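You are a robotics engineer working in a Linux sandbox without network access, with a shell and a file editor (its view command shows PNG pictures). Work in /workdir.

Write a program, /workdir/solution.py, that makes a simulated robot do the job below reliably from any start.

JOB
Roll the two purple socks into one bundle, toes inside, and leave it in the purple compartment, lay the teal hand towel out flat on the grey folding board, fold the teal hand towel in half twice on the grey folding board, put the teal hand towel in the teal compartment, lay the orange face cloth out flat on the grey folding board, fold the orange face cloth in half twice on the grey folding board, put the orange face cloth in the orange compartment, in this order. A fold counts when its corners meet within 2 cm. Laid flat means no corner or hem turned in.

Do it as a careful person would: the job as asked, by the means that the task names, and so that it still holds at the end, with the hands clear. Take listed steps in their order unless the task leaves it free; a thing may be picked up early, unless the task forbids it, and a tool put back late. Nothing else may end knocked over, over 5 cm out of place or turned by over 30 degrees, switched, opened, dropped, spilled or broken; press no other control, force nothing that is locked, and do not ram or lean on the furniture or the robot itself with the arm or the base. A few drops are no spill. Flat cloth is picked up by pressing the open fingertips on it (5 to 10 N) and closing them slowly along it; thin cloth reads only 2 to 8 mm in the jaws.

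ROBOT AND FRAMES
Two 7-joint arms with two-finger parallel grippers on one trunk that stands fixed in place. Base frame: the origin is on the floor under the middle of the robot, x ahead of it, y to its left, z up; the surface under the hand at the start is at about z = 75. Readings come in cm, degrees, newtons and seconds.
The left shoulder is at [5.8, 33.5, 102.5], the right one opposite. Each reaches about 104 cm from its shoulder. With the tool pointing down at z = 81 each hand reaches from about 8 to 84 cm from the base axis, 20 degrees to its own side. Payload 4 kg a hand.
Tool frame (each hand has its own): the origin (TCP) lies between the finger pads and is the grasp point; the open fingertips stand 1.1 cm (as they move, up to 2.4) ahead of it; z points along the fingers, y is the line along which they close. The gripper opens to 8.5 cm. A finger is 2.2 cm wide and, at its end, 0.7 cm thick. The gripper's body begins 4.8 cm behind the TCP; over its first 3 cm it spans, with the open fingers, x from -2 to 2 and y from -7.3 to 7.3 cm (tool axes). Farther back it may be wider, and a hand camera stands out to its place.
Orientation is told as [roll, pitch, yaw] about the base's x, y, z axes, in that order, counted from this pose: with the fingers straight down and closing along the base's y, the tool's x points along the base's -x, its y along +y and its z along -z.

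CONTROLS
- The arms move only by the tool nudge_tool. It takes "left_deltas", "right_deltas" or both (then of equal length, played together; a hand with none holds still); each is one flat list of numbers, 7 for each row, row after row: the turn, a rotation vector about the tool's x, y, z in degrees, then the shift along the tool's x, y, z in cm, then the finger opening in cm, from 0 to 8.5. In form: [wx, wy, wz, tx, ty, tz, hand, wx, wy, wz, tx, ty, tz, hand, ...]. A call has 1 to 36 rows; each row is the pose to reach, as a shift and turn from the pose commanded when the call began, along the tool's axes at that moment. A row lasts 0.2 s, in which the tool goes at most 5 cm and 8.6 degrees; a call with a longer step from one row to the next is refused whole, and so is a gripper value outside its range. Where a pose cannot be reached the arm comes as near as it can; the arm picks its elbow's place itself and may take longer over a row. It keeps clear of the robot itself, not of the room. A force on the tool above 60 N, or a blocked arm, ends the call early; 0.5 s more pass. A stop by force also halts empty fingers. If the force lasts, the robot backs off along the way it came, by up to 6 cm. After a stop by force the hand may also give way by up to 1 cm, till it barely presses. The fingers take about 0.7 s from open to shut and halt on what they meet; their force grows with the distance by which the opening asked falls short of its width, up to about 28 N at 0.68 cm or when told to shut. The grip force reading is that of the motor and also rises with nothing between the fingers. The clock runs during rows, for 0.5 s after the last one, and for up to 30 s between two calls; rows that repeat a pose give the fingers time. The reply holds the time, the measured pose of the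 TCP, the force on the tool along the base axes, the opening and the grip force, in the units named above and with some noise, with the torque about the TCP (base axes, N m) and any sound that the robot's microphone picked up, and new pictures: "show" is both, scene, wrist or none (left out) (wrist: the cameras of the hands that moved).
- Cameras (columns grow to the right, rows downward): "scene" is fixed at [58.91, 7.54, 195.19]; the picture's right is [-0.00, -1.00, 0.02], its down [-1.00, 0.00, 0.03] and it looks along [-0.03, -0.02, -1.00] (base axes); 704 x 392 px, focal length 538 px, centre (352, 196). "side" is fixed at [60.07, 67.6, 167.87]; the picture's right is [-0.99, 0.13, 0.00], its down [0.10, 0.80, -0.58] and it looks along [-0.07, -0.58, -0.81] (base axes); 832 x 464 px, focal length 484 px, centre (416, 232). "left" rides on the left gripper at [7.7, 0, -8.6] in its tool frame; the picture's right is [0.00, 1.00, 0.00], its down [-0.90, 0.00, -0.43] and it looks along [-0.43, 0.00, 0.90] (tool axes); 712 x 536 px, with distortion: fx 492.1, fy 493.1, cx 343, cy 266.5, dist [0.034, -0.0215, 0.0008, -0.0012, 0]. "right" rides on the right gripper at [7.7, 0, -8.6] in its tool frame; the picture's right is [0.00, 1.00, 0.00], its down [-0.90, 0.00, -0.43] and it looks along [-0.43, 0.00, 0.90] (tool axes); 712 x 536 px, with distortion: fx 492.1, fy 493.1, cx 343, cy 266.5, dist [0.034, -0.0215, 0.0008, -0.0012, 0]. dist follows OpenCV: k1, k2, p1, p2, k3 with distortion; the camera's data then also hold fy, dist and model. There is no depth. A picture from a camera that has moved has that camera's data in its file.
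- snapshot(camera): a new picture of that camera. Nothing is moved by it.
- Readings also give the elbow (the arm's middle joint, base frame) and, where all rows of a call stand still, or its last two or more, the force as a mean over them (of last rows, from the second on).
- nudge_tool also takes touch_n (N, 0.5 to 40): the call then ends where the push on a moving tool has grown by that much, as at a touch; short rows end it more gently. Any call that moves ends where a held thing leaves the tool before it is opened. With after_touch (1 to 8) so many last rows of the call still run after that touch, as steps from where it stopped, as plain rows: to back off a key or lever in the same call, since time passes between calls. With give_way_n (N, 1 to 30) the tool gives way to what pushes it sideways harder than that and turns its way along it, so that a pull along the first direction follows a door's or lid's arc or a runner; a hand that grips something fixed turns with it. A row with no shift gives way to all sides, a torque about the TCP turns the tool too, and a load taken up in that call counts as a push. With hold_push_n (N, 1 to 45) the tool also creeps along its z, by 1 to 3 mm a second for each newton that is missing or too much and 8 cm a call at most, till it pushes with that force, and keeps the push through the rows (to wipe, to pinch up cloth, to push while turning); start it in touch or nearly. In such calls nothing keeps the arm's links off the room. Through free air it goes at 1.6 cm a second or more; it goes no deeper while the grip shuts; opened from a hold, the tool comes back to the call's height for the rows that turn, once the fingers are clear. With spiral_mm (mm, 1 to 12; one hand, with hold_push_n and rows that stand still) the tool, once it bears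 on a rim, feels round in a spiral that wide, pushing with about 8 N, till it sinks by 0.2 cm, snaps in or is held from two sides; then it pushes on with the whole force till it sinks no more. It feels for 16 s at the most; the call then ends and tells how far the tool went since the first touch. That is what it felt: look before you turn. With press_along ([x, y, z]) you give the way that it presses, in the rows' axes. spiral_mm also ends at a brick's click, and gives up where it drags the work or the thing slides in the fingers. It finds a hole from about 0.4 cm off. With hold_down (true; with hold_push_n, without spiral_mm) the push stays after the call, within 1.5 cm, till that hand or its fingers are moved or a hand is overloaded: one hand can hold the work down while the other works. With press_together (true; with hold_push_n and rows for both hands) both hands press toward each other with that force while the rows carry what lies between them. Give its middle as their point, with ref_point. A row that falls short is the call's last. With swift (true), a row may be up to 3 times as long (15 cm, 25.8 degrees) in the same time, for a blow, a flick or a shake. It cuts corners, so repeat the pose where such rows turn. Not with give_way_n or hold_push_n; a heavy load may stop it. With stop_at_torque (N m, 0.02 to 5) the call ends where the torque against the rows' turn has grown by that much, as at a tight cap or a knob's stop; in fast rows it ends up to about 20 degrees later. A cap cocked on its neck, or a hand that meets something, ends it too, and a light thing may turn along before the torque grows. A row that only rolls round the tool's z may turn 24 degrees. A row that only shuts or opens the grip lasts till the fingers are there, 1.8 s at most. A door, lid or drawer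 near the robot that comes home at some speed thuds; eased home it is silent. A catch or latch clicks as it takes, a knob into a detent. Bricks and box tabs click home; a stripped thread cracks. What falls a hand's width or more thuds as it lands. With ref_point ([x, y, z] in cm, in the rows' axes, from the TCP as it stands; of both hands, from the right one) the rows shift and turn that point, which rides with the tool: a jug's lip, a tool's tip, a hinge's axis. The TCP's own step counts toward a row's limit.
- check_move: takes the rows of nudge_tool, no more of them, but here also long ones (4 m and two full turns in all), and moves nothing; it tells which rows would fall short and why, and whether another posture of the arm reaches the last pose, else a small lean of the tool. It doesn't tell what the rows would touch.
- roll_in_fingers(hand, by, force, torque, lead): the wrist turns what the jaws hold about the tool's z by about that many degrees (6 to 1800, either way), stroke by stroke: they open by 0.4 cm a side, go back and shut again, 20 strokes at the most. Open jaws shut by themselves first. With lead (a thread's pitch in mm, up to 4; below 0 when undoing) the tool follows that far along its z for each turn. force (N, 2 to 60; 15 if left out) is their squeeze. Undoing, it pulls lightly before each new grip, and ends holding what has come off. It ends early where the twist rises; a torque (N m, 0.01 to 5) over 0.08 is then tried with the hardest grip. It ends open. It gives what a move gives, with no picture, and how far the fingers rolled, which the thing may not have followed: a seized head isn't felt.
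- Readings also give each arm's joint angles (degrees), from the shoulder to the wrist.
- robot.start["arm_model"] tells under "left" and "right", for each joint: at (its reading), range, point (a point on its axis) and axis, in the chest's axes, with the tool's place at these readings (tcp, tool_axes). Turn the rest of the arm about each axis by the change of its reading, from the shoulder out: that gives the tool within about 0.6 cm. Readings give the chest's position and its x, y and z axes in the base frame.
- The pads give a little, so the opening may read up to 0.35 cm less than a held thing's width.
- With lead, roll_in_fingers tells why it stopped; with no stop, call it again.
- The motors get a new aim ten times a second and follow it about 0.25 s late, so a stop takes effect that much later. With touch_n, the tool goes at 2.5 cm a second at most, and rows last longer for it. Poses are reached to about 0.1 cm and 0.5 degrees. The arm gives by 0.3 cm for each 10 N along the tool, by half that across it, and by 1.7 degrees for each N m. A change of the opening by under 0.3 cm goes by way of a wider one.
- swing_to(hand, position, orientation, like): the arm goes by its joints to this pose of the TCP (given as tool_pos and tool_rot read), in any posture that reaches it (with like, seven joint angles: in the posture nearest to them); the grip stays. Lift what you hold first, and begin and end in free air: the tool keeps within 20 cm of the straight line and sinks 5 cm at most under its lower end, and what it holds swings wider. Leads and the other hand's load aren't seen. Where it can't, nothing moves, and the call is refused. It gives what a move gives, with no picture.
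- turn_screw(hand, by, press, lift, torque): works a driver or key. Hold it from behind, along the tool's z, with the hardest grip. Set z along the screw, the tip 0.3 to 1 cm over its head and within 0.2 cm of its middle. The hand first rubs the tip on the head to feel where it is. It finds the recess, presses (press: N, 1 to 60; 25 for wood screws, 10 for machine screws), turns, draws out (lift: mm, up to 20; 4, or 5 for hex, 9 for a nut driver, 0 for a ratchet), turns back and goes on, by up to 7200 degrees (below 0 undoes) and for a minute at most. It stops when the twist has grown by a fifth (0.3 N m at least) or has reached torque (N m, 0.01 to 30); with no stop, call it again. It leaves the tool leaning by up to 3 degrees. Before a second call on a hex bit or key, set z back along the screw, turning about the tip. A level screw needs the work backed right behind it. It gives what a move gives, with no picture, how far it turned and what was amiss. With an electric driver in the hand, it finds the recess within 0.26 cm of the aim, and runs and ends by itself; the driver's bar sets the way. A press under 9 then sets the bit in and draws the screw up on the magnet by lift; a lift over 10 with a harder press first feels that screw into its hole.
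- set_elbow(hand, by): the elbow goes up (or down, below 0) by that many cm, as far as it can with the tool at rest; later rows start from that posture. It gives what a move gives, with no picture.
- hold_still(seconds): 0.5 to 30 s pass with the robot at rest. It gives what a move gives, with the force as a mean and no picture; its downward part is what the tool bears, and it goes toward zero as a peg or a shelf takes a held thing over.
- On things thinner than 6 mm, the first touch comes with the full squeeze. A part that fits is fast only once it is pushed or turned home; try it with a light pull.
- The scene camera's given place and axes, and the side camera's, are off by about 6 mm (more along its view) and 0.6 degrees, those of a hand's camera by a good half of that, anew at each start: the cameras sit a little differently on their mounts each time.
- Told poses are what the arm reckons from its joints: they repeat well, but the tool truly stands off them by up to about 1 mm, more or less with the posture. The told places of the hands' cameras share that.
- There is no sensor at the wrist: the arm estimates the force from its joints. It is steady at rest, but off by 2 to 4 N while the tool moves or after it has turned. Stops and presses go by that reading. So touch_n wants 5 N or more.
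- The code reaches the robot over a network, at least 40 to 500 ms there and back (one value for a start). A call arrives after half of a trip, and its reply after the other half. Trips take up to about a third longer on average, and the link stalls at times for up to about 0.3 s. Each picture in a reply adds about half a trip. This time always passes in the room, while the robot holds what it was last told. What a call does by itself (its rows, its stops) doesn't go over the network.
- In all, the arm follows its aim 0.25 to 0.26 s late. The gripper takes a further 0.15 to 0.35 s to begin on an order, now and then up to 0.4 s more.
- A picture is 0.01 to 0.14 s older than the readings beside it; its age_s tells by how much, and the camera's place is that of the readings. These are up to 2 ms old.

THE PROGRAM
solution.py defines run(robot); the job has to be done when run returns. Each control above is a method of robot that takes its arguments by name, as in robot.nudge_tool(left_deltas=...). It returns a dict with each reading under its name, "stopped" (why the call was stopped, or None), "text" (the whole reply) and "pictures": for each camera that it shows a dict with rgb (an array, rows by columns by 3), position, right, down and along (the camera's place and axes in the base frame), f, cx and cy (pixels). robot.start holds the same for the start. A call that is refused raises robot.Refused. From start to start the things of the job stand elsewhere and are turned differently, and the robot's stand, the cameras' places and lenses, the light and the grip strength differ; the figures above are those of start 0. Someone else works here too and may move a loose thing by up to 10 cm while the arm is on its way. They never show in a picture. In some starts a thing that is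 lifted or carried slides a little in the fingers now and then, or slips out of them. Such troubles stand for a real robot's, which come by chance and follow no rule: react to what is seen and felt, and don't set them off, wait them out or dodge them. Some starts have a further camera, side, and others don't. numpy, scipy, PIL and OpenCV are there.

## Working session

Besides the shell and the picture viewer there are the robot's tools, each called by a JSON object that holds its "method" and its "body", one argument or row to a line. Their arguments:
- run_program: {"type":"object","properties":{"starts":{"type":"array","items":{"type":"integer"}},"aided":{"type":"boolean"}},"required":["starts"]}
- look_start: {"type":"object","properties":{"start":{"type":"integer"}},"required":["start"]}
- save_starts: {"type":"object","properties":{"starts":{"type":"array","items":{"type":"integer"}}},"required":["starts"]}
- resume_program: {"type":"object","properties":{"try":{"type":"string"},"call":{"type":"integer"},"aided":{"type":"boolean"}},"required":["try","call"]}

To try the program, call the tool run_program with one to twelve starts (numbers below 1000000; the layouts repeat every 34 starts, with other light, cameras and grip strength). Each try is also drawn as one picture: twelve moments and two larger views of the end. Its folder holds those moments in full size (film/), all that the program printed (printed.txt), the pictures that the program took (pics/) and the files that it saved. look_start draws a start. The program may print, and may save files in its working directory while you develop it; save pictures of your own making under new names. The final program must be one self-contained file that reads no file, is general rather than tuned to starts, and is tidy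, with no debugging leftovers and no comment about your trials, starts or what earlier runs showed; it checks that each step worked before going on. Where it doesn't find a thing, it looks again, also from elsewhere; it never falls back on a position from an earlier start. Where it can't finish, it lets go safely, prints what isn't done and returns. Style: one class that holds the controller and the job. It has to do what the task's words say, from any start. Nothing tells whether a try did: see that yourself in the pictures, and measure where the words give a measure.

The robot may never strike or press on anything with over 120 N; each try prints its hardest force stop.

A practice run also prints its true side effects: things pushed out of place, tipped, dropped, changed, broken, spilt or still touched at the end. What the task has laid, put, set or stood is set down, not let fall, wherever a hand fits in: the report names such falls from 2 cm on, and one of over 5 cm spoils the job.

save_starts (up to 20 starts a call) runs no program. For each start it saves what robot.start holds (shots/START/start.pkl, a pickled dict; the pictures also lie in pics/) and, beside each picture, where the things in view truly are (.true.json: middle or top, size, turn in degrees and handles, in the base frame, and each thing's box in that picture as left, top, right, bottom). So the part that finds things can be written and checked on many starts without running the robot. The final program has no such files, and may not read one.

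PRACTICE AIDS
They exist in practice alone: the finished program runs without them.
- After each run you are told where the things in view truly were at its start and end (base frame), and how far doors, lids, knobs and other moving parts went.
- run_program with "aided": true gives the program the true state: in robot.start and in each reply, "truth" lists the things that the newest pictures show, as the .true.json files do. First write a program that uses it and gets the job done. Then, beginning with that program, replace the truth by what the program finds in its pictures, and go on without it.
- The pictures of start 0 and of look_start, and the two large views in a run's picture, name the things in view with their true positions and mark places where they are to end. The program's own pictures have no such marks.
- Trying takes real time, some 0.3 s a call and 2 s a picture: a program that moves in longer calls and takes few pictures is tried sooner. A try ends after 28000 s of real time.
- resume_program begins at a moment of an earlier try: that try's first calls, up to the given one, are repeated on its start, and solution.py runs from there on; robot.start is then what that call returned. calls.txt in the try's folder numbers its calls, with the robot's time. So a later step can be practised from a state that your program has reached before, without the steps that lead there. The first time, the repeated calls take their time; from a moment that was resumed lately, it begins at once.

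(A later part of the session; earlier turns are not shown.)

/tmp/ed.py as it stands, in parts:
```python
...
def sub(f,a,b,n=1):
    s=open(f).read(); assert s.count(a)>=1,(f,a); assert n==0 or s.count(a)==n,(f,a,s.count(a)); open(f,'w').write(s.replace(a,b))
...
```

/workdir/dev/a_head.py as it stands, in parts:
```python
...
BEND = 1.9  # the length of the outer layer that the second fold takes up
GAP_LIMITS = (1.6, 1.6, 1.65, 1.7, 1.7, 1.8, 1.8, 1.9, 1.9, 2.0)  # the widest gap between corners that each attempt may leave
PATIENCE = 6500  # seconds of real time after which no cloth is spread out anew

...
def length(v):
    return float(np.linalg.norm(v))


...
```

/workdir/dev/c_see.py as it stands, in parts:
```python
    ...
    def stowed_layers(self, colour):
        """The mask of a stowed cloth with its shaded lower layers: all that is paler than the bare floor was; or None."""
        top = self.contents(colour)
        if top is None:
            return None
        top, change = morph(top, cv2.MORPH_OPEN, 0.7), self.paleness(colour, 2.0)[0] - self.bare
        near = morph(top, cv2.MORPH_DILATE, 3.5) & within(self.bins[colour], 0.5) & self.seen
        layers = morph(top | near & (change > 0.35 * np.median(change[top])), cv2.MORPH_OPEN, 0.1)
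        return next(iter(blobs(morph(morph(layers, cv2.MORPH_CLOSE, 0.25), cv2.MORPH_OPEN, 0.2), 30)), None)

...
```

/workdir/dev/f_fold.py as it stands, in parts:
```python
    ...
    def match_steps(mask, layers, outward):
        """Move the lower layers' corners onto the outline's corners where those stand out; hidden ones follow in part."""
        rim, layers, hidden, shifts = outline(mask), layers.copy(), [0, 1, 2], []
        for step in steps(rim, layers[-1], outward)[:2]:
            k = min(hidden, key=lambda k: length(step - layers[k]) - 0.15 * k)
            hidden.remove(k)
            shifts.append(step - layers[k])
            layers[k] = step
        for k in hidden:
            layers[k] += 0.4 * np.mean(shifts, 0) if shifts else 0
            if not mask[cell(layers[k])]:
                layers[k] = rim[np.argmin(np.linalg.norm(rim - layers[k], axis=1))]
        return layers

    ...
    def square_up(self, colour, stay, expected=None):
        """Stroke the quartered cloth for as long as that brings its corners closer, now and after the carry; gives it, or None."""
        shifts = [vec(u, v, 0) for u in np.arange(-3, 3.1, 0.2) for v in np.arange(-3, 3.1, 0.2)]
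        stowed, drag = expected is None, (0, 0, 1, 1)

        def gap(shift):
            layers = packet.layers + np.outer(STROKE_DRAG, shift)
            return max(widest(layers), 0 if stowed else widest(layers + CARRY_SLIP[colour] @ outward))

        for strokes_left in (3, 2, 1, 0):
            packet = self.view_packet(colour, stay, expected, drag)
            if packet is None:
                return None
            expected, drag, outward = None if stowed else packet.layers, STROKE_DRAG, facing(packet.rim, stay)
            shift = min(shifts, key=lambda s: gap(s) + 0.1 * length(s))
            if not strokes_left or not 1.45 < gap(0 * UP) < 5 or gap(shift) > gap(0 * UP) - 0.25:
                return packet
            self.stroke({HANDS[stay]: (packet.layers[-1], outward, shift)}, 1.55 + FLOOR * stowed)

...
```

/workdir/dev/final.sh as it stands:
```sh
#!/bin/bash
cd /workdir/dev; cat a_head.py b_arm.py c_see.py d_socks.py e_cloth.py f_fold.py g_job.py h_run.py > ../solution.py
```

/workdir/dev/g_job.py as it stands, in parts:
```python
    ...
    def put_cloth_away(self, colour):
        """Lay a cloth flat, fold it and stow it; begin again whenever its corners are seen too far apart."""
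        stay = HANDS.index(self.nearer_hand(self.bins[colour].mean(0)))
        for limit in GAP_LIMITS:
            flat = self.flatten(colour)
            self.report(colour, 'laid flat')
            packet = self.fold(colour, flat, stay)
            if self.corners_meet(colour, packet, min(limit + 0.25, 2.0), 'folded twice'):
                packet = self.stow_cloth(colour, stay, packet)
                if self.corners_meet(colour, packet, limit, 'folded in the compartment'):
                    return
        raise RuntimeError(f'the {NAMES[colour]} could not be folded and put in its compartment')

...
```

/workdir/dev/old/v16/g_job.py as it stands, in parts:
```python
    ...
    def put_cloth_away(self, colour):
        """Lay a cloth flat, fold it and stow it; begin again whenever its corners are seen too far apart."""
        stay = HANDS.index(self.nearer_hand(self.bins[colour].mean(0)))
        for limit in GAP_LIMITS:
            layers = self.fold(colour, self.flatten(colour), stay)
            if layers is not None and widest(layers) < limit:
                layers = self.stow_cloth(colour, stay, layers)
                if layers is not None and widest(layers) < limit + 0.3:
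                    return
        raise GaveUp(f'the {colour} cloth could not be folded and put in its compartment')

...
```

View /workdir/pics/m.jpg

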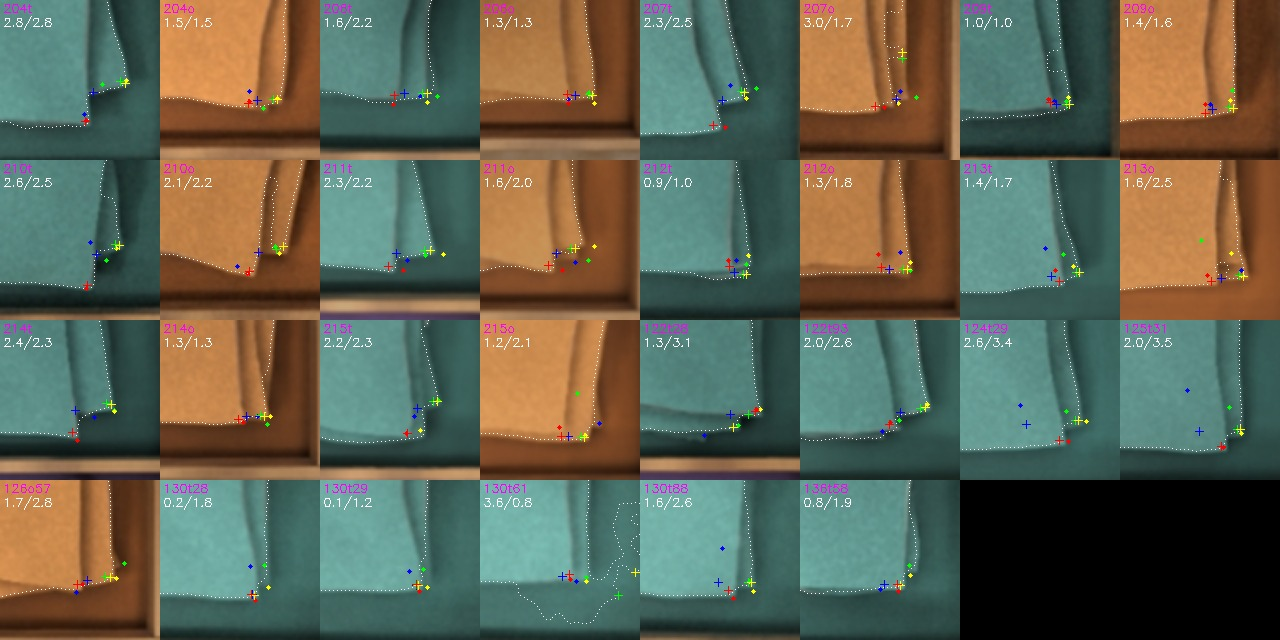

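```bash
cd /workdir/dev; python3 - <<'EOF'
exec(open('/tmp/ed.py').read().split("for f in ('e_cloth")[0])
sub('c_see.py','change > 0.35 * np.median','change > 0.4 * np.median',1)
sub('a_head.py','(1.6, 1.6, 1.65, 1.7, 1.7, 1.8, 1.8, 1.9, 1.9, 2.0)','(1.55, 1.55, 1.6, 1.6, 1.7, 1.7, 1.8, 1.9, 2.0, 2.0)',1)
sub('a_head.py','PATIENCE = 6500','PATIENCE = 6900',1)
sub('g_job.py','limit + 0.25','limit + 0.3',1)
sub('f_fold.py','not 1.45 < gap','not 1.5 < gap',1)
sub('f_fold.py','''            k = min(hidden, key=lambda k: length(step - layers[k]) - 0.15 * k)
''','''            k = min(hidden, key=lambda k: length(step - layers[k]) - 0.15 * k * np.sign((step - layers[-1]) @ outward[1]))
''',1)
EOF
sh final.sh; (timeout 100 python3 -u t_fake5.py 2 > /tmp/fake.txt 2>&1 &) ; python3 t42.py; sleep 4; tail -4 /tmp/fake.txt; awk 'length>140' ../solution.py; mkdir -p old/v18; cp [a-h]_*.py old/v18/; cp ../solution.py old/final_C.py
```

```text
('teal', True) r 0.65 bias [-0.36 -0.03 -0.27 -0.24 -0.11 -0.02] sd [0.82 0.56 0.61 0.55 0.4  0.24]
  0.1/1.2c 0.2/1.8c 0.7/1.9c 0.9/1.3c 0.9/1.0 0.9/1.0 0.9/1.3c 1.1/1.4m 1.3/1.3c 1.3/1.4m 1.4/1.4m 1.4/1.7 1.5/1.4c 1.5/1.4m 1.6/2.6c 1.6/3.1m 1.8/1.6m 1.8/1.7m 1.8/1.7m 1.8/2.2 1.9/2.1c 1.9/2.0m 2.0/0.8m 2.0/2.6m 2.0/2.0m 2.0/3.5c 2.2/2.3 2.2/2.3c 2.3/2.5 2.3/2.3 2.3/2.2 2.3/2.7m 2.5/2.5 2.5/2.3m 2.5/2.5m 2.6/3.4c 2.6/2.7m 2.7/1.7m 2.7/2.8 3.0/2.9m
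('orange', True) r 0.53 bias [-0.13  0.24 -0.21  0.09 -0.   -0.06] sd [0.43 0.64 0.62 0.47 0.29 0.29]
  1.0/1.7 1.1/2.1 1.3/1.3 1.3/1.8 1.3/1.3 1.4/1.6 1.4/1.5c 1.4/1.3c 1.5/1.5 1.5/2.0 1.6/1.8c 1.6/2.5 1.7/1.7c 1.7/2.8m 1.8/2.2 1.8/1.9c 2.0/2.0m 2.5/2.6m
  267 s, orange face cloth: laid flat
  338 s, orange face cloth: folded twice, corners 0.29 cm apart
  368 s, orange face cloth: folded in the compartment, corners 0.13 cm apart
370.2000000000004
```

{"method": "run_program", "body": {
  "starts": [216,217,218,219,220,221,222,223,224,225],
  "aided": false
}}

```text
start 216: the program ran to its end; ended at 643 s after 202 calls; force stops 0; side effects: none; picture: runs/042_start216/film.png
truly, at the start (base frame, cm): purple compartment top [58.9, -45.0, 75.5], turned -90.0 degrees; purple sock middle [64.7, 6.7, 76.5], its own corners (two of the hem, then the upper outer ends) [[51.5, -7.2, 76.8], [72.6, 2.5, 76.3], [73.6, 24.9, 76.4], [65.5, 24.9, 76.7]], the middle of its top edge [62.6, 5.3, 76.4], 100% lying open; purple sock middle [77.5, 0.7, 76.5], its own corners (two of the hem, then the upper outer ends) [[64.3, -13.2, 76.8], [85.4, -3.5, 76.3], [86.4, 18.9, 76.4], [78.3, 18.9, 76.7]], the middle of its top edge [75.4, -0.7, 76.4], 100% lying open; teal hand towel middle [77.6, 40.0, 77.1], its own corners [[65.7, 48.7, 76.2], [69.0, 30.9, 75.7], [83.9, 31.3, 79.9], [85.7, 49.4, 77.6]], 36% lying open; grey folding board top [68.5, 3.8, 76.2], turned -90.0 degrees; teal compartment top [76.1, -36.5, 75.5], turned -90.0 degrees; orange face cloth middle [59.0, 39.3, 77.0], its own corners [[63.7, 47.4, 81.5], [52.7, 48.2, 76.6], [54.2, 34.0, 80.9], [64.6, 30.8, 75.7]], 45% lying open; orange compartment top [58.9, -29.3, 75.5], turned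 -90.0 degrees; cream wash tray middle [69.1, 39.9, 76.7], turned -88.0 degrees; grey folding board middle [68.5, 3.8, 75.6], turned -90.0 degrees
truly, at the end (base frame, cm): purple compartment top [58.9, -45.0, 75.5], turned -90.0 degrees; purple sock middle [59.3, -45.6, 77.9], its own corners (two of the hem, then the upper outer ends) [[56.1, -46.9, 78.1], [61.1, -39.1, 76.6], [63.6, -43.1, 76.2], [57.5, -45.1, 76.2]], the middle of its top edge [54.3, -44.1, 76.9], 29% lying open; purple sock middle [57.5, -46.0, 77.8], its own corners (two of the hem, then the upper outer ends) [[54.8, -45.3, 79.0], [61.5, -43.1, 78.1], [62.5, -43.7, 75.9], [55.6, -44.9, 75.7]], the middle of its top edge [52.3, -45.2, 77.9], 24% lying open; teal hand towel middle [76.3, -38.1, 76.9], its own corners [[71.0, -46.9, 78.1], [70.8, -48.1, 76.9], [70.8, -48.1, 76.3], [70.6, -46.9, 76.0]], 27% lying open; grey folding board top [68.5, 3.8, 76.2], turned -90.0 degrees; teal compartment top [76.1, -36.5, 75.5], turned -90.0 degrees; orange face cloth middle [58.6, -28.5, 77.0], its own corners [[53.1, -34.9, 77.0], [53.3, -34.4, 76.5], [53.0, -33.4, 75.9], [53.0, -33.5, 77.7]], 27% lying open; orange compartment top [58.9, -29.3, 75.5], turned -90.0 degrees; wooden linen sorter middle [67.5, -36.5, 76.6], turned -90.0 degrees; cream wash tray middle [69.1, 39.9, 76.7], turned -88.0 degrees; air diffuser middle [60.0, -64.0, 76.9], turned -90.0 degrees; folded grey t-shirt middle [57.1, 75.0, 78.1], turned -89.0 degrees; folded grey t-shirt middle [56.6, 74.4, 76.0], turned -91.0 degrees; purple end cap middle [73.0, -64.0, 77.4], turned -90.0 degrees
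   70 s, purple socks: laid on each other
  194 s, purple socks: rolled up
  232 s, purple socks: in the compartment
  324 s, teal hand towel: laid flat
  383 s, teal hand towel: folded twice, corners 1.51 cm apart
  422 s, teal hand towel: folded in the compartment, corners 1.19 cm apart
  536 s, orange face cloth: laid flat
  606 s, orange face cloth: folded twice, corners 1.84 cm apart
  640 s, orange face cloth: folded in the compartment, corners 1.49 cm apart

start 217: the program ran to its end; ended at 1618 s after 573 calls; force stops 0; side effects: none; picture: runs/042_start217/film.png
truly, at the start (base frame, cm): purple compartment top [53.9, -50.0, 75.5], turned -90.0 degrees; purple sock middle [59.7, 1.7, 76.5], its own corners (two of the hem, then the upper outer ends) [[46.5, -12.2, 76.8], [67.6, -2.5, 76.3], [68.6, 19.9, 76.4], [60.5, 19.9, 76.7]], the middle of its top edge [57.6, 0.3, 76.4], 100% lying open; purple sock middle [72.5, -4.3, 76.5], its own corners (two of the hem, then the upper outer ends) [[59.3, -18.2, 76.8], [80.4, -8.5, 76.3], [81.4, 13.9, 76.4], [73.3, 13.9, 76.7]], the middle of its top edge [70.4, -5.7, 76.4], 100% lying open; teal hand towel middle [71.0, 34.4, 77.1], its own corners [[59.8, 43.9, 76.2], [61.8, 26.0, 75.7], [76.7, 25.2, 79.9], [79.9, 43.2, 77.6]], 36% lying open; grey folding board top [63.5, -1.2, 76.2], turned -90.0 degrees; teal compartment top [71.1, -41.5, 75.5], turned -90.0 degrees; orange face cloth middle [52.5, 35.1, 77.0], its own corners [[57.7, 42.8, 81.5], [46.9, 44.5, 76.6], [47.3, 30.2, 80.9], [57.4, 26.2, 75.7]], 44% lying open; orange compartment top [53.9, -34.3, 75.5], turned -90.0 degrees; grey folding board middle [63.5, -1.2, 75.6], turned -90.0 degrees; cream wash tray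 middle [62.6, 34.9, 76.7], turned -92.0 degrees
truly, at the end (base frame, cm): purple compartment top [53.9, -50.0, 75.5], turned -90.0 degrees; purple sock middle [54.2, -48.8, 78.1], its own corners (two of the hem, then the upper outer ends) [[52.2, -48.6, 77.8], [58.3, -45.6, 75.7], [59.4, -48.3, 76.4], [53.8, -47.4, 75.7]], the middle of its top edge [50.1, -48.8, 76.8], 26% lying open; purple sock middle [52.5, -49.2, 77.8], its own corners (two of the hem, then the upper outer ends) [[50.6, -47.7, 78.4], [57.1, -46.6, 76.5], [57.2, -48.8, 76.1], [50.2, -48.8, 75.7]], the middle of its top edge [48.4, -49.4, 76.6], 21% lying open; teal hand towel middle [71.3, -43.2, 76.9], its own corners [[64.6, -52.3, 77.4], [65.4, -52.9, 76.8], [66.3, -53.2, 76.4], [64.5, -51.7, 76.1]], 26% lying open; grey folding board top [64.0, -1.6, 76.2], turned -91.0 degrees; teal compartment top [71.1, -41.5, 75.5], turned -90.0 degrees; orange face cloth middle [54.8, -6.6, 77.5], its own corners [[49.3, -12.5, 76.5], [49.5, -13.6, 77.3], [50.2, -14.1, 77.3], [50.0, -12.4, 78.9]], 29% lying open; orange compartment top [53.9, -34.3, 75.5], turned -90.0 degrees; cream wash tray middle [62.6, 34.8, 76.7], turned -92.0 degrees; wooden linen sorter middle [62.5, -41.5, 76.6], turned -90.0 degrees; air diffuser middle [55.0, -69.0, 76.9], turned -90.0 degrees; folded grey t-shirt middle [52.1, 70.0, 78.1], turned -89.0 degrees; folded grey t-shirt middle [51.6, 69.4, 76.0], turned -91.0 degrees; purple end cap middle [68.0, -69.0, 77.4], turned -90.0 degrees
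   66 s, purple socks: laid on each other
  179 s, purple socks: rolled up
  213 s, purple socks: in the compartment
  332 s, teal hand towel: laid flat
  395 s, teal hand towel: folded twice, corners 1.20 cm apart
  440 s, teal hand towel: folded in the compartment, corners 1.37 cm apart
  638 s, orange face cloth: laid flat
  717 s, orange face cloth: folded twice, corners 1.91 cm apart
  892 s, orange face cloth: laid flat
  951 s, orange face cloth: folded twice, corners 2.00 cm apart
 1263 s, orange face cloth: laid flat
 1327 s, orange face cloth: folded twice, corners 1.99 cm apart
 1540 s, orange face cloth: laid flat
 1616 s, orange face cloth: folded twice, corners 2.20 cm apart
Stopped by RuntimeError('the orange face cloth could not be laid flat'). Not done: orange face cloth.

start 218: the program ran to its end; ended at 637 s after 227 calls; force stops 0; side effects: none; picture: runs/042_start218/film.png
truly, at the start (base frame, cm): purple compartment top [43.9, -45.0, 75.5], turned -90.0 degrees; purple sock middle [49.7, 6.7, 76.5], its own corners (two of the hem, then the upper outer ends) [[36.5, -7.2, 76.8], [57.6, 2.5, 76.3], [58.6, 24.9, 76.4], [50.5, 24.9, 76.7]], the middle of its top edge [47.6, 5.3, 76.4], 100% lying open; purple sock middle [62.5, 0.7, 76.5], its own corners (two of the hem, then the upper outer ends) [[49.3, -13.2, 76.8], [70.4, -3.5, 76.3], [71.4, 18.9, 76.4], [63.3, 18.9, 76.7]], the middle of its top edge [60.4, -0.7, 76.4], 100% lying open; teal hand towel middle [59.0, 38.0, 77.1], its own corners [[47.2, 46.8, 76.2], [50.4, 29.0, 75.7], [65.3, 29.2, 79.9], [67.3, 47.4, 77.6]], 36% lying open; grey folding board top [53.5, 3.8, 76.2], turned -90.0 degrees; teal compartment top [61.1, -36.5, 75.5], turned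 -90.0 degrees; orange face cloth middle [40.5, 37.5, 77.0], its own corners [[45.2, 45.5, 81.5], [34.2, 46.4, 76.6], [35.6, 32.2, 80.9], [45.9, 28.9, 75.7]], 44% lying open; orange compartment top [43.9, -29.3, 75.5], turned -90.0 degrees; cream wash tray middle [50.6, 38.0, 76.7], turned -88.0 degrees; grey folding board middle [53.5, 3.8, 75.6], turned -90.0 degrees; wooden linen sorter middle [52.5, -36.5, 76.6], turned -90.0 degrees; folded grey t-shirt middle [42.1, 75.0, 78.1], turned -89.0 degrees; folded grey t-shirt middle [41.6, 74.4, 76.0], turned -91.0 degrees
truly, at the end (base frame, cm): purple compartment top [43.9, -45.0, 75.5], turned -90.0 degrees; purple sock middle [43.5, -45.0, 78.2], its own corners (two of the hem, then the upper outer ends) [[41.6, -43.9, 79.4], [47.8, -40.3, 77.0], [47.5, -43.2, 75.8], [41.1, -43.4, 75.7]], the middle of its top edge [39.5, -43.7, 76.8], 24% lying open; purple sock middle [42.2, -45.6, 78.2], its own corners (two of the hem, then the upper outer ends) [[40.5, -46.0, 79.1], [47.1, -43.2, 79.0], [47.9, -44.9, 77.3], [42.4, -44.2, 76.1]], the middle of its top edge [38.2, -44.4, 77.0], 20% lying open; teal hand towel middle [61.3, -38.2, 76.8], its own corners [[55.7, -47.4, 78.0], [55.9, -48.3, 77.0], [56.5, -48.3, 76.5], [55.5, -47.8, 76.3]], 27% lying open; grey folding board top [53.5, 3.8, 76.2], turned -90.0 degrees; teal compartment top [61.1, -36.5, 75.5], turned -90.0 degrees; orange face cloth middle [43.4, -28.9, 76.8], its own corners [[37.2, -34.3, 77.1], [37.1, -34.3, 76.5], [37.1, -33.1, 75.9], [37.1, -33.2, 78.4]], 27% lying open; orange compartment top [43.9, -29.3, 75.5], turned -90.0 degrees; cream wash tray middle [50.6, 38.0, 76.7], turned -88.0 degrees; wooden linen sorter middle [52.5,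 -36.5, 76.6], turned -90.0 degrees; purple end cap middle [58.0, -64.0, 77.4], turned -90.0 degrees; air diffuser middle [45.0, -64.0, 76.9], turned -90.0 degrees; folded grey t-shirt middle [42.1, 75.0, 78.1], turned -89.0 degrees; folded grey t-shirt middle [41.6, 74.4, 76.0], turned -91.0 degrees
   87 s, purple socks: laid on each other
  187 s, purple socks: rolled up
  214 s, purple socks: in the compartment
  297 s, teal hand towel: laid flat
  378 s, teal hand towel: folded twice, corners 0.99 cm apart
  429 s, teal hand towel: folded in the compartment, corners 0.93 cm apart
  538 s, orange face cloth: laid flat
  604 s, orange face cloth: folded twice, corners 1.44 cm apart
  635 s, orange face cloth: folded in the compartment, corners 1.24 cm apart

start 219: the program ran to its end; ended at 654 s after 213 calls; force stops 0; side effects: none; picture: runs/042_start219/film.png
truly, at the start (base frame, cm): purple compartment top [53.9, -45.0, 75.5], turned -90.0 degrees; purple sock middle [59.7, 6.7, 76.5], its own corners (two of the hem, then the upper outer ends) [[46.5, -7.2, 76.8], [67.6, 2.5, 76.3], [68.6, 24.9, 76.4], [60.5, 24.9, 76.7]], the middle of its top edge [57.6, 5.3, 76.4], 100% lying open; purple sock middle [72.5, 0.7, 76.5], its own corners (two of the hem, then the upper outer ends) [[59.3, -13.2, 76.8], [80.4, -3.5, 76.3], [81.4, 18.9, 76.4], [73.3, 18.9, 76.7]], the middle of its top edge [70.4, -0.7, 76.4], 100% lying open; teal hand towel middle [70.6, 37.5, 77.1], its own corners [[58.7, 46.4, 76.2], [62.0, 28.6, 75.7], [76.9, 28.8, 79.9], [78.8, 46.9, 77.6]], 36% lying open; grey folding board top [63.5, 3.8, 76.2], turned -90.0 degrees; teal compartment top [71.1, -36.5, 75.5], turned -90.0 degrees; orange face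 cloth middle [52.0, 37.1, 77.0], its own corners [[56.7, 45.1, 81.5], [45.8, 46.0, 76.6], [47.2, 31.8, 80.9], [57.5, 28.5, 75.7]], 45% lying open; orange compartment top [53.9, -29.3, 75.5], turned -90.0 degrees; cream wash tray middle [62.1, 37.5, 76.7], turned -88.0 degrees; grey folding board middle [63.5, 3.8, 75.6], turned -90.0 degrees; wooden linen sorter middle [62.5, -36.5, 76.6], turned -90.0 degrees
truly, at the end (base frame, cm): purple compartment top [53.9, -45.0, 75.5], turned -90.0 degrees; purple sock middle [54.6, -44.1, 78.2], its own corners (two of the hem, then the upper outer ends) [[52.3, -43.2, 80.1], [57.7, -39.7, 78.0], [58.6, -40.3, 76.5], [52.4, -41.5, 76.3]], the middle of its top edge [49.3, -42.8, 78.3], 29% lying open; purple sock middle [52.9, -44.5, 78.1], its own corners (two of the hem, then the upper outer ends) [[50.8, -43.6, 80.1], [55.8, -40.3, 77.6], [58.1, -40.9, 76.8], [51.1, -40.8, 76.2]], the middle of its top edge [48.7, -46.0, 77.7], 23% lying open; teal hand towel middle [71.6, -38.2, 76.9], its own corners [[66.0, -48.3, 77.3], [66.3, -47.5, 78.1], [65.7, -47.0, 75.9], [66.0, -48.2, 76.6]], 26% lying open; grey folding board top [63.5, 3.8, 76.2], turned -90.0 degrees; teal compartment top [71.1, -36.5, 75.5], turned -90.0 degrees; orange face cloth middle [52.9, -29.2, 76.9], its own corners [[47.2, -35.2, 77.1], [47.5, -35.2, 76.6], [47.5, -34.5, 75.9], [47.7, -34.4, 78.4]], 27% lying open; orange compartment top [53.9, -29.3, 75.5], turned -90.0 degrees; cream wash tray middle [62.1, 37.5, 76.7], turned -88.0 degrees; wooden linen sorter middle [62.5, -36.5, 76.6], turned -90.0 degrees; air diffuser middle [55.0, -64.0, 76.9], turned -90.0 degrees; folded grey t-shirt middle [52.1, 75.0, 78.1], turned -89.0 degrees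; folded grey t-shirt middle [51.6, 74.4, 76.0], turned -91.0 degrees; purple end cap middle [68.0, -64.0, 77.4], turned -90.0 degrees
   68 s, purple socks: laid on each other
  179 s, purple socks: rolled up
  215 s, purple socks: in the compartment
  336 s, teal hand towel: laid flat
  396 s, teal hand towel: folded twice, corners 1.25 cm apart
  432 s, teal hand towel: folded in the compartment, corners 1.29 cm apart
  544 s, orange face cloth: laid flat
  619 s, orange face cloth: folded twice, corners 1.55 cm apart
  651 s, orange face cloth: folded in the compartment, corners 0.94 cm apart

start 220: the program ran to its end; ended at 1594 s after 530 calls; force stops 0; side effects: none; picture: runs/042_start220/film.png
truly, at the start (base frame, cm): purple compartment top [53.9, -45.0, 75.5], turned -90.0 degrees; purple sock middle [59.7, 6.7, 76.5], its own corners (two of the hem, then the upper outer ends) [[46.5, -7.2, 76.8], [67.6, 2.5, 76.3], [68.6, 24.9, 76.4], [60.5, 24.9, 76.7]], the middle of its top edge [57.6, 5.3, 76.4], 100% lying open; purple sock middle [72.5, 0.7, 76.5], its own corners (two of the hem, then the upper outer ends) [[59.3, -13.2, 76.8], [80.4, -3.5, 76.3], [81.4, 18.9, 76.4], [73.3, 18.9, 76.7]], the middle of its top edge [70.4, -0.7, 76.4], 100% lying open; teal hand towel middle [70.8, 37.4, 77.1], its own corners [[59.6, 47.0, 76.2], [61.5, 29.1, 75.7], [76.4, 28.2, 79.9], [79.6, 46.2, 77.6]], 36% lying open; grey folding board top [63.5, 3.8, 76.2], turned -90.0 degrees; teal compartment top [71.1, -36.5, 75.5], turned -90.0 degrees; orange face cloth middle [52.2, 38.3, 77.0], its own corners [[57.5, 45.9, 81.5], [46.6, 47.6, 76.6], [47.0, 33.3, 80.9], [57.1, 29.3, 75.7]], 44% lying open; orange compartment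 top [53.9, -29.3, 75.5], turned -90.0 degrees; cream wash tray middle [62.3, 38.0, 76.7], turned -93.0 degrees; grey folding board middle [63.5, 3.8, 75.6], turned -90.0 degrees; wooden linen sorter middle [62.5, -36.5, 76.6], turned -90.0 degrees
truly, at the end (base frame, cm): purple compartment top [53.9, -45.0, 75.5], turned -90.0 degrees; purple sock middle [54.0, -43.8, 77.9], its own corners (two of the hem, then the upper outer ends) [[51.6, -42.7, 77.9], [57.3, -38.9, 76.4], [59.8, -44.6, 75.8], [53.4, -42.7, 75.7]], the middle of its top edge [49.5, -43.6, 75.9], 27% lying open; purple sock middle [52.0, -44.6, 77.9], its own corners (two of the hem, then the upper outer ends) [[49.4, -44.6, 77.8], [56.5, -42.5, 78.1], [58.0, -43.5, 77.6], [50.5, -44.1, 75.8]], the middle of its top edge [47.2, -44.0, 78.2], 21% lying open; teal hand towel middle [71.1, -38.8, 76.8], its own corners [[66.4, -49.4, 76.4], [65.7, -47.8, 75.9], [66.1, -48.0, 77.8], [65.5, -48.8, 76.4]], 28% lying open; grey folding board top [63.5, 3.8, 76.2], turned -90.0 degrees; teal compartment top [71.1, -36.5, 75.5], turned -90.0 degrees; orange face cloth middle [53.6, -28.9, 76.9], its own corners [[48.0, -33.9, 75.9], [48.3, -33.6, 77.7], [47.6, -34.7, 76.9], [47.5, -34.8, 76.1]], 28% lying open; orange compartment top [53.9, -29.3, 75.5], turned -90.0 degrees; cream wash tray middle [62.3, 38.0, 76.7], turned -93.0 degrees; wooden linen sorter middle [62.5, -36.5, 76.6], turned -90.0 degrees; air diffuser middle [55.0, -64.0, 76.9], turned -90.0 degrees; folded grey t-shirt middle [52.1, 75.0, 78.1], turned -89.0 degrees; folded grey t-shirt middle [51.6, 74.4, 76.0], turned -91.0 degrees; purple end cap middle [68.0, -64.0, 77.4], turned -90.0 degrees
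   73 s, purple socks: laid on each other
  181 s, purple socks: rolled up
  217 s, purple socks: in the compartment
  548 s, teal hand towel: laid flat
  617 s, teal hand towel: folded twice, corners 0.95 cm apart
  661 s, teal hand towel: folded in the compartment, corners 1.74 cm apart
 1003 s, teal hand towel: laid flat
 1071 s, teal hand towel: folded twice, corners 1.30 cm apart
 1116 s, teal hand towel: folded in the compartment, corners 1.45 cm apart
 1259 s, orange face cloth: laid flat
 1340 s, orange face cloth: folded twice, corners 2.12 cm apart
 1494 s, orange face cloth: laid flat
 1559 s, orange face cloth: folded twice, corners 1.63 cm apart
 1591 s, orange face cloth: folded in the compartment, corners 1.38 cm apart

start 221: the program ran to its end; ended at 1547 s after 529 calls; force stops 0; side effects: none; picture: runs/042_start221/film.png
truly, at the start (base frame, cm): purple compartment top [53.9, -50.0, 75.5], turned -90.0 degrees; purple sock middle [59.0, 1.4, 76.5], its own corners (two of the hem, then the upper outer ends) [[46.0, -12.7, 76.8], [66.9, -2.7, 76.3], [67.6, 19.7, 76.4], [59.5, 19.6, 76.7]], the middle of its top edge [57.0, 0.0, 76.4], 100% lying open; purple sock middle [71.9, -4.4, 76.5], its own corners (two of the hem, then the upper outer ends) [[58.8, -18.5, 76.8], [79.8, -8.6, 76.3], [80.5, 13.8, 76.4], [72.4, 13.7, 76.7]], the middle of its top edge [69.8, -5.9, 76.4], 100% lying open; teal hand towel middle [72.5, 35.2, 77.1], its own corners [[60.7, 44.1, 76.2], [63.8, 26.3, 75.7], [78.7, 26.4, 79.9], [80.8, 44.6, 77.6]], 36% lying open; grey folding board top [62.8, -1.5, 76.2], turned -89.0 degrees; teal compartment top [71.1, -41.5, 75.5], turned -90.0 degrees; orange face cloth middle [53.9, 34.9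, 77.0], its own corners [[58.7, 42.8, 81.5], [47.7, 43.8, 76.6], [49.0, 29.6, 80.9], [59.3, 26.2, 75.7]], 45% lying open; orange compartment top [53.9, -34.3, 75.5], turned -90.0 degrees; cream wash tray middle [64.0, 35.3, 76.7], turned -89.0 degrees; grey folding board middle [62.8, -1.5, 75.6], turned -89.0 degrees
truly, at the end (base frame, cm): purple compartment top [53.9, -50.0, 75.5], turned -90.0 degrees; purple sock middle [53.4, -48.7, 78.1], its own corners (two of the hem, then the upper outer ends) [[50.9, -50.5, 79.0], [58.4, -48.0, 82.3], [58.5, -43.2, 78.6], [50.7, -43.7, 78.9]], the middle of its top edge [49.6, -46.8, 79.5], 28% lying open; purple sock middle [52.1, -48.9, 78.0], its own corners (two of the hem, then the upper outer ends) [[50.1, -50.5, 78.2], [56.4, -47.3, 80.6], [56.7, -45.4, 76.4], [52.5, -44.9, 76.7]], the middle of its top edge [47.8, -48.1, 79.0], 21% lying open; teal hand towel middle [54.5, 0.0, 77.6], its own corners [[47.9, -11.3, 76.7], [47.3, -9.3, 77.0], [58.8, 2.1, 76.5], [48.5, -10.2, 76.5]], 30% lying open; grey folding board top [62.9, -1.5, 76.2], turned -89.0 degrees; teal compartment top [71.1, -41.5, 75.5], turned -90.0 degrees; orange face cloth middle [54.3, 34.8, 76.9], its own corners [[61.5, 42.8, 80.7], [47.7, 43.8, 76.5], [49.0, 29.5, 80.8], [59.4, 26.2, 75.6]], 50% lying open; orange compartment top [53.9, -34.3, 75.5], turned -90.0 degrees; wooden linen sorter middle [62.5, -41.5, 76.6], turned -90.0 degrees; cream wash tray middle [64.0, 35.2, 76.7], turned -89.0 degrees; air diffuser middle [55.0, -69.0, 76.9], turned -90.0 degrees; folded grey t-shirt middle [52.1, 70.0, 78.1], turned -89.0 degrees; purple end cap middle [68.0, -69.0, 77.4], turned -90.0 degrees; folded grey t-shirt middle [51.6, 69.4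, 76.0], turned -91.0 degrees
   62 s, purple socks: laid on each other
  166 s, purple socks: rolled up
  199 s, purple socks: in the compartment
  367 s, teal hand towel: laid flat
  427 s, teal hand towel: folded twice, corners 0.88 cm apart
  461 s, teal hand towel: folded in the compartment, corners 1.76 cm apart
  978 s, teal hand towel: laid flat
 1042 s, teal hand towel: folded twice, corners 1.73 cm apart
 1075 s, teal hand towel: folded in the compartment, corners 2.11 cm apart
 1167 s, teal hand towel: laid flat
 1245 s, teal hand towel: folded twice, corners 1.26 cm apart
 1286 s, teal hand towel: folded in the compartment, corners 1.70 cm apart
 1445 s, teal hand towel: laid flat
 1522 s, teal hand towel: folded twice, corners 1.91 cm apart
Stopped by RuntimeError('the teal hand towel could not be laid flat'). Not done: teal hand towel, orange face cloth.

start 222: the program ran to its end; ended at 849 s after 262 calls; force stops 0; side effects: none; picture: runs/042_start222/film.png
truly, at the start (base frame, cm): purple compartment top [43.9, -40.0, 75.5], turned -90.0 degrees; purple sock middle [49.7, 11.7, 76.5], its own corners (two of the hem, then the upper outer ends) [[36.5, -2.2, 76.8], [57.6, 7.5, 76.3], [58.6, 29.9, 76.4], [50.5, 29.9, 76.7]], the middle of its top edge [47.6, 10.3, 76.4], 100% lying open; purple sock middle [62.5, 5.7, 76.5], its own corners (two of the hem, then the upper outer ends) [[49.3, -8.2, 76.8], [70.4, 1.5, 76.3], [71.4, 23.9, 76.4], [63.3, 23.9, 76.7]], the middle of its top edge [60.4, 4.3, 76.4], 100% lying open; teal hand towel middle [62.7, 45.2, 77.1], its own corners [[51.1, 54.3, 76.2], [53.9, 36.5, 75.7], [68.8, 36.3, 79.9], [71.2, 54.3, 77.6]], 36% lying open; grey folding board top [53.5,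 8.8, 76.2], turned -90.0 degrees; teal compartment top [61.1, -31.5, 75.5], turned -90.0 degrees; orange face cloth middle [44.2, 45.3, 77.0], its own corners [[49.1, 53.1, 81.5], [38.2, 54.4, 76.6], [39.1, 40.1, 80.9], [49.4, 36.5, 75.7]], 44% lying open; orange compartment top [43.9, -24.3, 75.5], turned -90.0 degrees; cream wash tray middle [54.3, 45.4, 76.7], turned -90.0 degrees; grey folding board middle [53.5, 8.8, 75.6], turned -90.0 degrees
truly, at the end (base frame, cm): purple compartment top [43.9, -40.0, 75.5], turned -90.0 degrees; purple sock middle [42.9, -40.3, 78.3], its own corners (two of the hem, then the upper outer ends) [[41.2, -41.9, 77.8], [47.1, -39.6, 75.7], [47.8, -43.6, 78.8], [40.6, -44.2, 79.2]], the middle of its top edge [38.9, -43.1, 77.7], 23% lying open; purple sock middle [42.0, -40.5, 78.5], its own corners (two of the hem, then the upper outer ends) [[40.9, -39.6, 78.2], [46.9, -41.0, 76.3], [46.2, -44.0, 77.4], [39.0, -44.3, 77.5]], the middle of its top edge [38.2, -42.5, 78.7], 20% lying open; teal hand towel middle [60.7, -33.3, 76.9], its own corners [[53.9, -41.9, 77.9], [54.8, -43.2, 77.1], [55.7, -43.3, 76.5], [54.6, -42.4, 76.2]], 27% lying open; grey folding board top [53.5, 8.8, 76.2], turned -90.0 degrees; teal compartment top [61.1, -31.5, 75.5], turned -90.0 degrees; orange face cloth middle [43.4, -23.5, 76.9], its own corners [[38.4, -30.1, 77.4], [38.4, -28.8, 78.7], [39.7, -29.5, 75.9], [39.2, -29.6, 76.2]], 26% lying open; orange compartment top [43.9, -24.3, 75.5], turned -90.0 degrees; cream wash tray middle [54.3, 45.4, 76.7], turned -90.0 degrees; wooden linen sorter middle [52.5, -31.5, 76.6], turned -90.0 degrees; purple end cap middle [58.0, -59.0, 77.4], turned -90.0 degrees; air diffuser middle [45.0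, -59.0, 76.9], turned -90.0 degrees; folded grey t-shirt middle [42.1, 80.0, 78.1], turned -89.0 degrees; folded grey t-shirt middle [41.6, 79.4, 76.0], turned -91.0 degrees
  104 s, purple socks: laid on each other
  257 s, purple socks: rolled up
  293 s, purple socks: in the compartment
  447 s, teal hand towel: laid flat
  536 s, teal hand towel: folded twice, corners 1.31 cm apart
  575 s, teal hand towel: folded in the compartment, corners 1.55 cm apart
  727 s, orange face cloth: laid flat
  813 s, orange face cloth: folded twice, corners 1.66 cm apart
  846 s, orange face cloth: folded in the compartment, corners 1.42 cm apart

start 223: the program ran to its end; ended at 1388 s after 474 calls; force stops 0; side effects: none; picture: runs/042_start223/film.png
truly, at the start (base frame, cm): purple compartment top [53.9, -35.0, 75.5], turned -90.0 degrees; purple sock middle [59.7, 16.7, 76.5], its own corners (two of the hem, then the upper outer ends) [[46.5, 2.8, 76.8], [67.6, 12.5, 76.3], [68.6, 34.9, 76.4], [60.5, 34.9, 76.7]], the middle of its top edge [57.6, 15.3, 76.4], 100% lying open; purple sock middle [72.5, 10.7, 76.5], its own corners (two of the hem, then the upper outer ends) [[59.3, -3.2, 76.8], [80.4, 6.5, 76.3], [81.4, 28.9, 76.4], [73.3, 28.9, 76.7]], the middle of its top edge [70.4, 9.3, 76.4], 100% lying open; teal hand towel middle [70.4, 49.7, 77.1], its own corners [[59.0, 59.1, 76.2], [61.4, 41.2, 75.7], [76.3, 40.7, 79.9], [79.1, 58.7, 77.6]], 36% lying open; grey folding board top [63.5, 13.8, 76.2], turned -90.0 degrees; teal compartment top [71.1, -26.5, 75.5], turned -90.0 degrees; orange face cloth middle [51.9, 50.1, 77.0], its own corners [[56.9, 57.9, 81.5], [46.0, 59.3, 76.6], [46.7, 45.0, 80.9], [56.9, 41.3, 75.7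]], 45% lying open; orange compartment top [53.9, -19.3, 75.5], turned -90.0 degrees; cream wash tray middle [62.0, 50.1, 76.7], turned -91.0 degrees; grey folding board middle [63.5, 13.8, 75.6], turned -90.0 degrees
truly, at the end (base frame, cm): purple compartment top [53.9, -35.0, 75.5], turned -90.0 degrees; purple sock middle [54.0, -34.4, 78.0], its own corners (two of the hem, then the upper outer ends) [[50.3, -35.8, 77.5], [58.9, -31.4, 80.5], [57.1, -29.0, 76.7], [52.9, -28.8, 76.7]], the middle of its top edge [49.5, -32.9, 80.0], 29% lying open; purple sock middle [52.0, -34.8, 78.3], its own corners (two of the hem, then the upper outer ends) [[49.3, -36.8, 78.7], [57.3, -35.1, 81.0], [56.3, -29.9, 76.6], [51.3, -29.6, 76.6]], the middle of its top edge [47.5, -34.2, 80.2], 23% lying open; teal hand towel middle [71.2, -28.3, 77.1], its own corners [[63.1, -34.3, 75.9], [63.6, -36.7, 76.4], [63.8, -36.9, 76.9], [63.5, -35.3, 77.9]], 26% lying open; grey folding board top [63.5, 13.8, 76.2], turned -90.0 degrees; teal compartment top [71.1, -26.5, 75.5], turned -90.0 degrees; orange face cloth middle [53.3, -19.1, 77.0], its own corners [[48.3, -25.7, 76.6], [47.5, -25.6, 76.1], [49.7, -25.2, 75.9], [47.6, -23.9, 77.9]], 28% lying open; orange compartment top [53.9, -19.3, 75.5], turned -90.0 degrees; wooden linen sorter middle [62.5, -26.5, 76.6], turned -90.0 degrees; cream wash tray middle [62.0, 50.1, 76.7], turned -91.0 degrees; air diffuser middle [55.0, -54.0, 76.9], turned -90.0 degrees; folded grey t-shirt middle [52.1, 85.0, 78.1], turned -89.0 degrees; purple end cap middle [68.0, -54.0, 77.4], turned -90.0 degrees; folded grey t-shirt middle [51.6, 84.4, 76.0], turned -91.0 degrees
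   83 s, purple socks: laid on each other
  204 s, purple socks: rolled up
  240 s, purple socks: in the compartment
  362 s, teal hand towel: laid flat
  416 s, teal hand towel: folded twice, corners 1.18 cm apart
  468 s, teal hand towel: folded in the compartment, corners 2.01 cm apart
  635 s, teal hand towel: laid flat
  697 s, teal hand towel: folded twice, corners 1.97 cm apart
 1010 s, teal hand towel: laid flat
 1071 s, teal hand towel: folded twice, corners 1.27 cm apart
 1131 s, teal hand towel: folded in the compartment, corners 1.51 cm apart
 1286 s, orange face cloth: laid flat
 1355 s, orange face cloth: folded twice, corners 1.65 cm apart
 1386 s, orange face cloth: folded in the compartment, corners 1.52 cm apart

start 224: the program ran to its end; ended at 1537 s after 520 calls; force stops 0; side effects: none; picture: runs/042_start224/film.png
truly, at the start (base frame, cm): purple compartment top [58.9, -50.0, 75.5], turned -90.0 degrees; purple sock middle [64.7, 1.7, 76.5], its own corners (two of the hem, then the upper outer ends) [[51.5, -12.2, 76.8], [72.6, -2.5, 76.3], [73.6, 19.9, 76.4], [65.5, 19.9, 76.7]], the middle of its top edge [62.6, 0.3, 76.4], 100% lying open; purple sock middle [77.5, -4.3, 76.5], its own corners (two of the hem, then the upper outer ends) [[64.3, -18.2, 76.8], [85.4, -8.5, 76.3], [86.4, 13.9, 76.4], [78.3, 13.9, 76.7]], the middle of its top edge [75.4, -5.7, 76.4], 100% lying open; teal hand towel middle [75.4, 34.2, 77.1], its own corners [[63.1, 42.4, 76.2], [67.2, 24.8, 75.7], [82.1, 25.8, 79.9], [83.1, 44.0, 77.6]], 36% lying open; grey folding board top [68.5, -1.2, 76.2], turned -90.0 degrees; teal compartment top [76.1, -41.5, 75.5], turned -90.0 degrees; orange face cloth middle [56.9, 32.7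, 77.0], its own corners [[61.1, 41.0, 81.5], [50.2, 41.3, 76.6], [52.3, 27.2, 80.9], [62.8, 24.4, 75.7]], 44% lying open; orange compartment top [58.9, -34.3, 75.5], turned -90.0 degrees; grey folding board middle [68.5, -1.2, 75.6], turned -90.0 degrees; wooden linen sorter middle [67.5, -41.5, 76.6], turned -90.0 degrees; cream wash tray middle [66.9, 33.7, 76.7], turned -85.0 degrees
truly, at the end (base frame, cm): purple compartment top [58.9, -50.0, 75.5], turned -90.0 degrees; purple sock middle [59.0, -47.6, 78.1], its own corners (two of the hem, then the upper outer ends) [[56.3, -46.5, 79.0], [62.9, -42.4, 79.3], [64.5, -43.2, 77.1], [56.7, -43.2, 77.8]], the middle of its top edge [54.9, -46.5, 76.6], 26% lying open; purple sock middle [57.3, -48.3, 77.8], its own corners (two of the hem, then the upper outer ends) [[55.5, -47.4, 77.1], [61.3, -44.1, 79.3], [63.9, -46.8, 76.2], [57.5, -44.5, 76.6]], the middle of its top edge [53.2, -47.7, 76.2], 21% lying open; teal hand towel middle [57.4, -2.4, 77.3], its own corners [[54.4, 20.6, 76.5], [66.6, 9.8, 77.3], [51.4, -23.0, 76.5], [72.1, -11.9, 77.3]], 57% lying open; grey folding board top [68.5, -1.3, 76.2], turned -90.0 degrees; teal compartment top [76.1, -41.5, 75.5], turned -90.0 degrees; orange face cloth middle [57.2, 32.6, 76.9], its own corners [[64.3, 41.1, 80.5], [50.2, 41.3, 76.5], [52.2, 27.1, 80.7], [62.7, 24.3, 75.6]], 50% lying open; orange compartment top [58.9, -34.3, 75.5], turned -90.0 degrees; cream wash tray middle [66.9, 33.6, 76.7], turned -86.0 degrees; wooden linen sorter middle [67.5, -41.5, 76.6], turned -90.0 degrees; air diffuser middle [60.0, -69.0, 76.9], turned -90.0 degrees; folded grey t-shirt middle [57.1, 70.0, 78.1], turned -89.0 degrees; folded grey t-shirt middle [56.6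, 69.4, 76.0], turned -91.0 degrees; purple end cap middle [73.0, -69.0, 77.4], turned -90.0 degrees
   65 s, purple socks: laid on each other
  164 s, purple socks: rolled up
  201 s, purple socks: in the compartment
  321 s, teal hand towel: laid flat
  387 s, teal hand towel: folded twice, corners 1.80 cm apart
  440 s, teal hand towel: folded in the compartment, corners 1.77 cm apart
  779 s, teal hand towel: laid flat
  854 s, teal hand towel: folded twice, corners 1.59 cm apart
  906 s, teal hand towel: folded in the compartment, corners 2.16 cm apart
 1158 s, teal hand towel: laid flat
 1238 s, teal hand towel: folded twice, corners 3.19 cm apart
Stopped by RuntimeError('the teal hand towel could not be laid flat'). Not done: teal hand towel, orange face cloth.

start 225: the program ran to its end; ended at 1570 s after 536 calls; force stops 0; side effects: none; picture: runs/042_start225/film.png
truly, at the start (base frame, cm): purple compartment top [53.9, -45.0, 75.5], turned -90.0 degrees; purple sock middle [59.7, 6.7, 76.5], its own corners (two of the hem, then the upper outer ends) [[46.5, -7.2, 76.8], [67.6, 2.5, 76.3], [68.6, 24.9, 76.4], [60.5, 24.9, 76.7]], the middle of its top edge [57.6, 5.3, 76.4], 100% lying open; purple sock middle [72.5, 0.7, 76.5], its own corners (two of the hem, then the upper outer ends) [[59.3, -13.2, 76.8], [80.4, -3.5, 76.3], [81.4, 18.9, 76.4], [73.3, 18.9, 76.7]], the middle of its top edge [70.4, -0.7, 76.4], 100% lying open; teal hand towel middle [70.9, 38.0, 77.1], its own corners [[58.8, 46.6, 76.2], [62.5, 28.9, 75.7], [77.4, 29.4, 79.9], [78.9, 47.6, 77.6]], 36% lying open; grey folding board top [63.5, 3.8, 76.2], turned -90.0 degrees; teal compartment top [71.1, -36.5, 75.5], turned -90.0 degrees; orange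 face cloth middle [52.4, 37.1, 77.0], its own corners [[56.9, 45.2, 81.5], [45.9, 45.9, 76.6], [47.6, 31.7, 80.9], [58.0, 28.7, 75.7]], 45% lying open; orange compartment top [53.9, -29.3, 75.5], turned -90.0 degrees; cream wash tray middle [62.4, 37.8, 76.7], turned -87.0 degrees; grey folding board middle [63.5, 3.8, 75.6], turned -90.0 degrees; wooden linen sorter middle [62.5, -36.5, 76.6], turned -90.0 degrees
truly, at the end (base frame, cm): purple compartment top [53.9, -45.0, 75.5], turned -90.0 degrees; purple sock middle [54.2, -45.9, 77.9], its own corners (two of the hem, then the upper outer ends) [[52.1, -44.9, 79.2], [55.4, -40.0, 76.8], [58.8, -45.2, 75.8], [52.7, -44.7, 75.7]], the middle of its top edge [48.7, -45.0, 76.1], 28% lying open; purple sock middle [52.3, -46.7, 78.0], its own corners (two of the hem, then the upper outer ends) [[50.2, -44.6, 78.1], [55.7, -43.6, 77.5], [58.1, -45.0, 77.2], [50.9, -45.8, 75.7]], the middle of its top edge [47.3, -47.0, 76.2], 22% lying open; teal hand towel middle [69.9, -37.5, 76.9], its own corners [[63.9, -47.3, 76.4], [63.5, -46.4, 75.9], [63.3, -45.5, 78.1], [63.9, -46.8, 77.9]], 26% lying open; grey folding board top [63.5, 3.8, 76.2], turned -90.0 degrees; teal compartment top [71.1, -36.5, 75.5], turned -90.0 degrees; orange face cloth middle [51.1, 3.4, 77.4], its own corners [[48.6, 12.1, 78.3], [62.5, 6.3, 78.0], [50.0, -9.2, 76.5], [58.4, 0.2, 77.4]], 46% lying open; orange compartment top [53.9, -29.3, 75.5], turned -90.0 degrees; cream wash tray middle [62.4, 37.8, 76.7], turned -87.0 degrees; wooden linen sorter middle [62.5, -36.5, 76.6], turned -90.0 degrees; air diffuser middle [55.0, -64.0, 76.9], turned -90.0 degrees; folded grey t-shirt middle [52.1, 75.0, 78.1], turned -89.0 degrees;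 folded grey t-shirt middle [51.6, 74.4, 76.0], turned -91.0 degrees; purple end cap middle [68.0, -64.0, 77.4], turned -90.0 degrees
   75 s, purple socks: laid on each other
  175 s, purple socks: rolled up
  210 s, purple socks: in the compartment
  435 s, teal hand towel: laid flat
  474 s, teal hand towel: not seen to be folded twice
  527 s, teal hand towel: laid flat
  562 s, teal hand towel: not seen to be folded twice
  952 s, teal hand towel: laid flat
  991 s, teal hand towel: not seen to be folded twice
 1066 s, teal hand towel: laid flat
 1148 s, teal hand towel: folded twice, corners 1.70 cm apart
 1200 s, teal hand towel: folded in the compartment, corners 1.53 cm apart
 1284 s, orange face cloth: laid flat
 1344 s, orange face cloth: folded twice, corners 1.62 cm apart
 1376 s, orange face cloth: folded in the compartment, corners 1.55 cm apart
Stopped by RuntimeError('the orange face cloth could not be laid flat'). Not done: orange face cloth.
```

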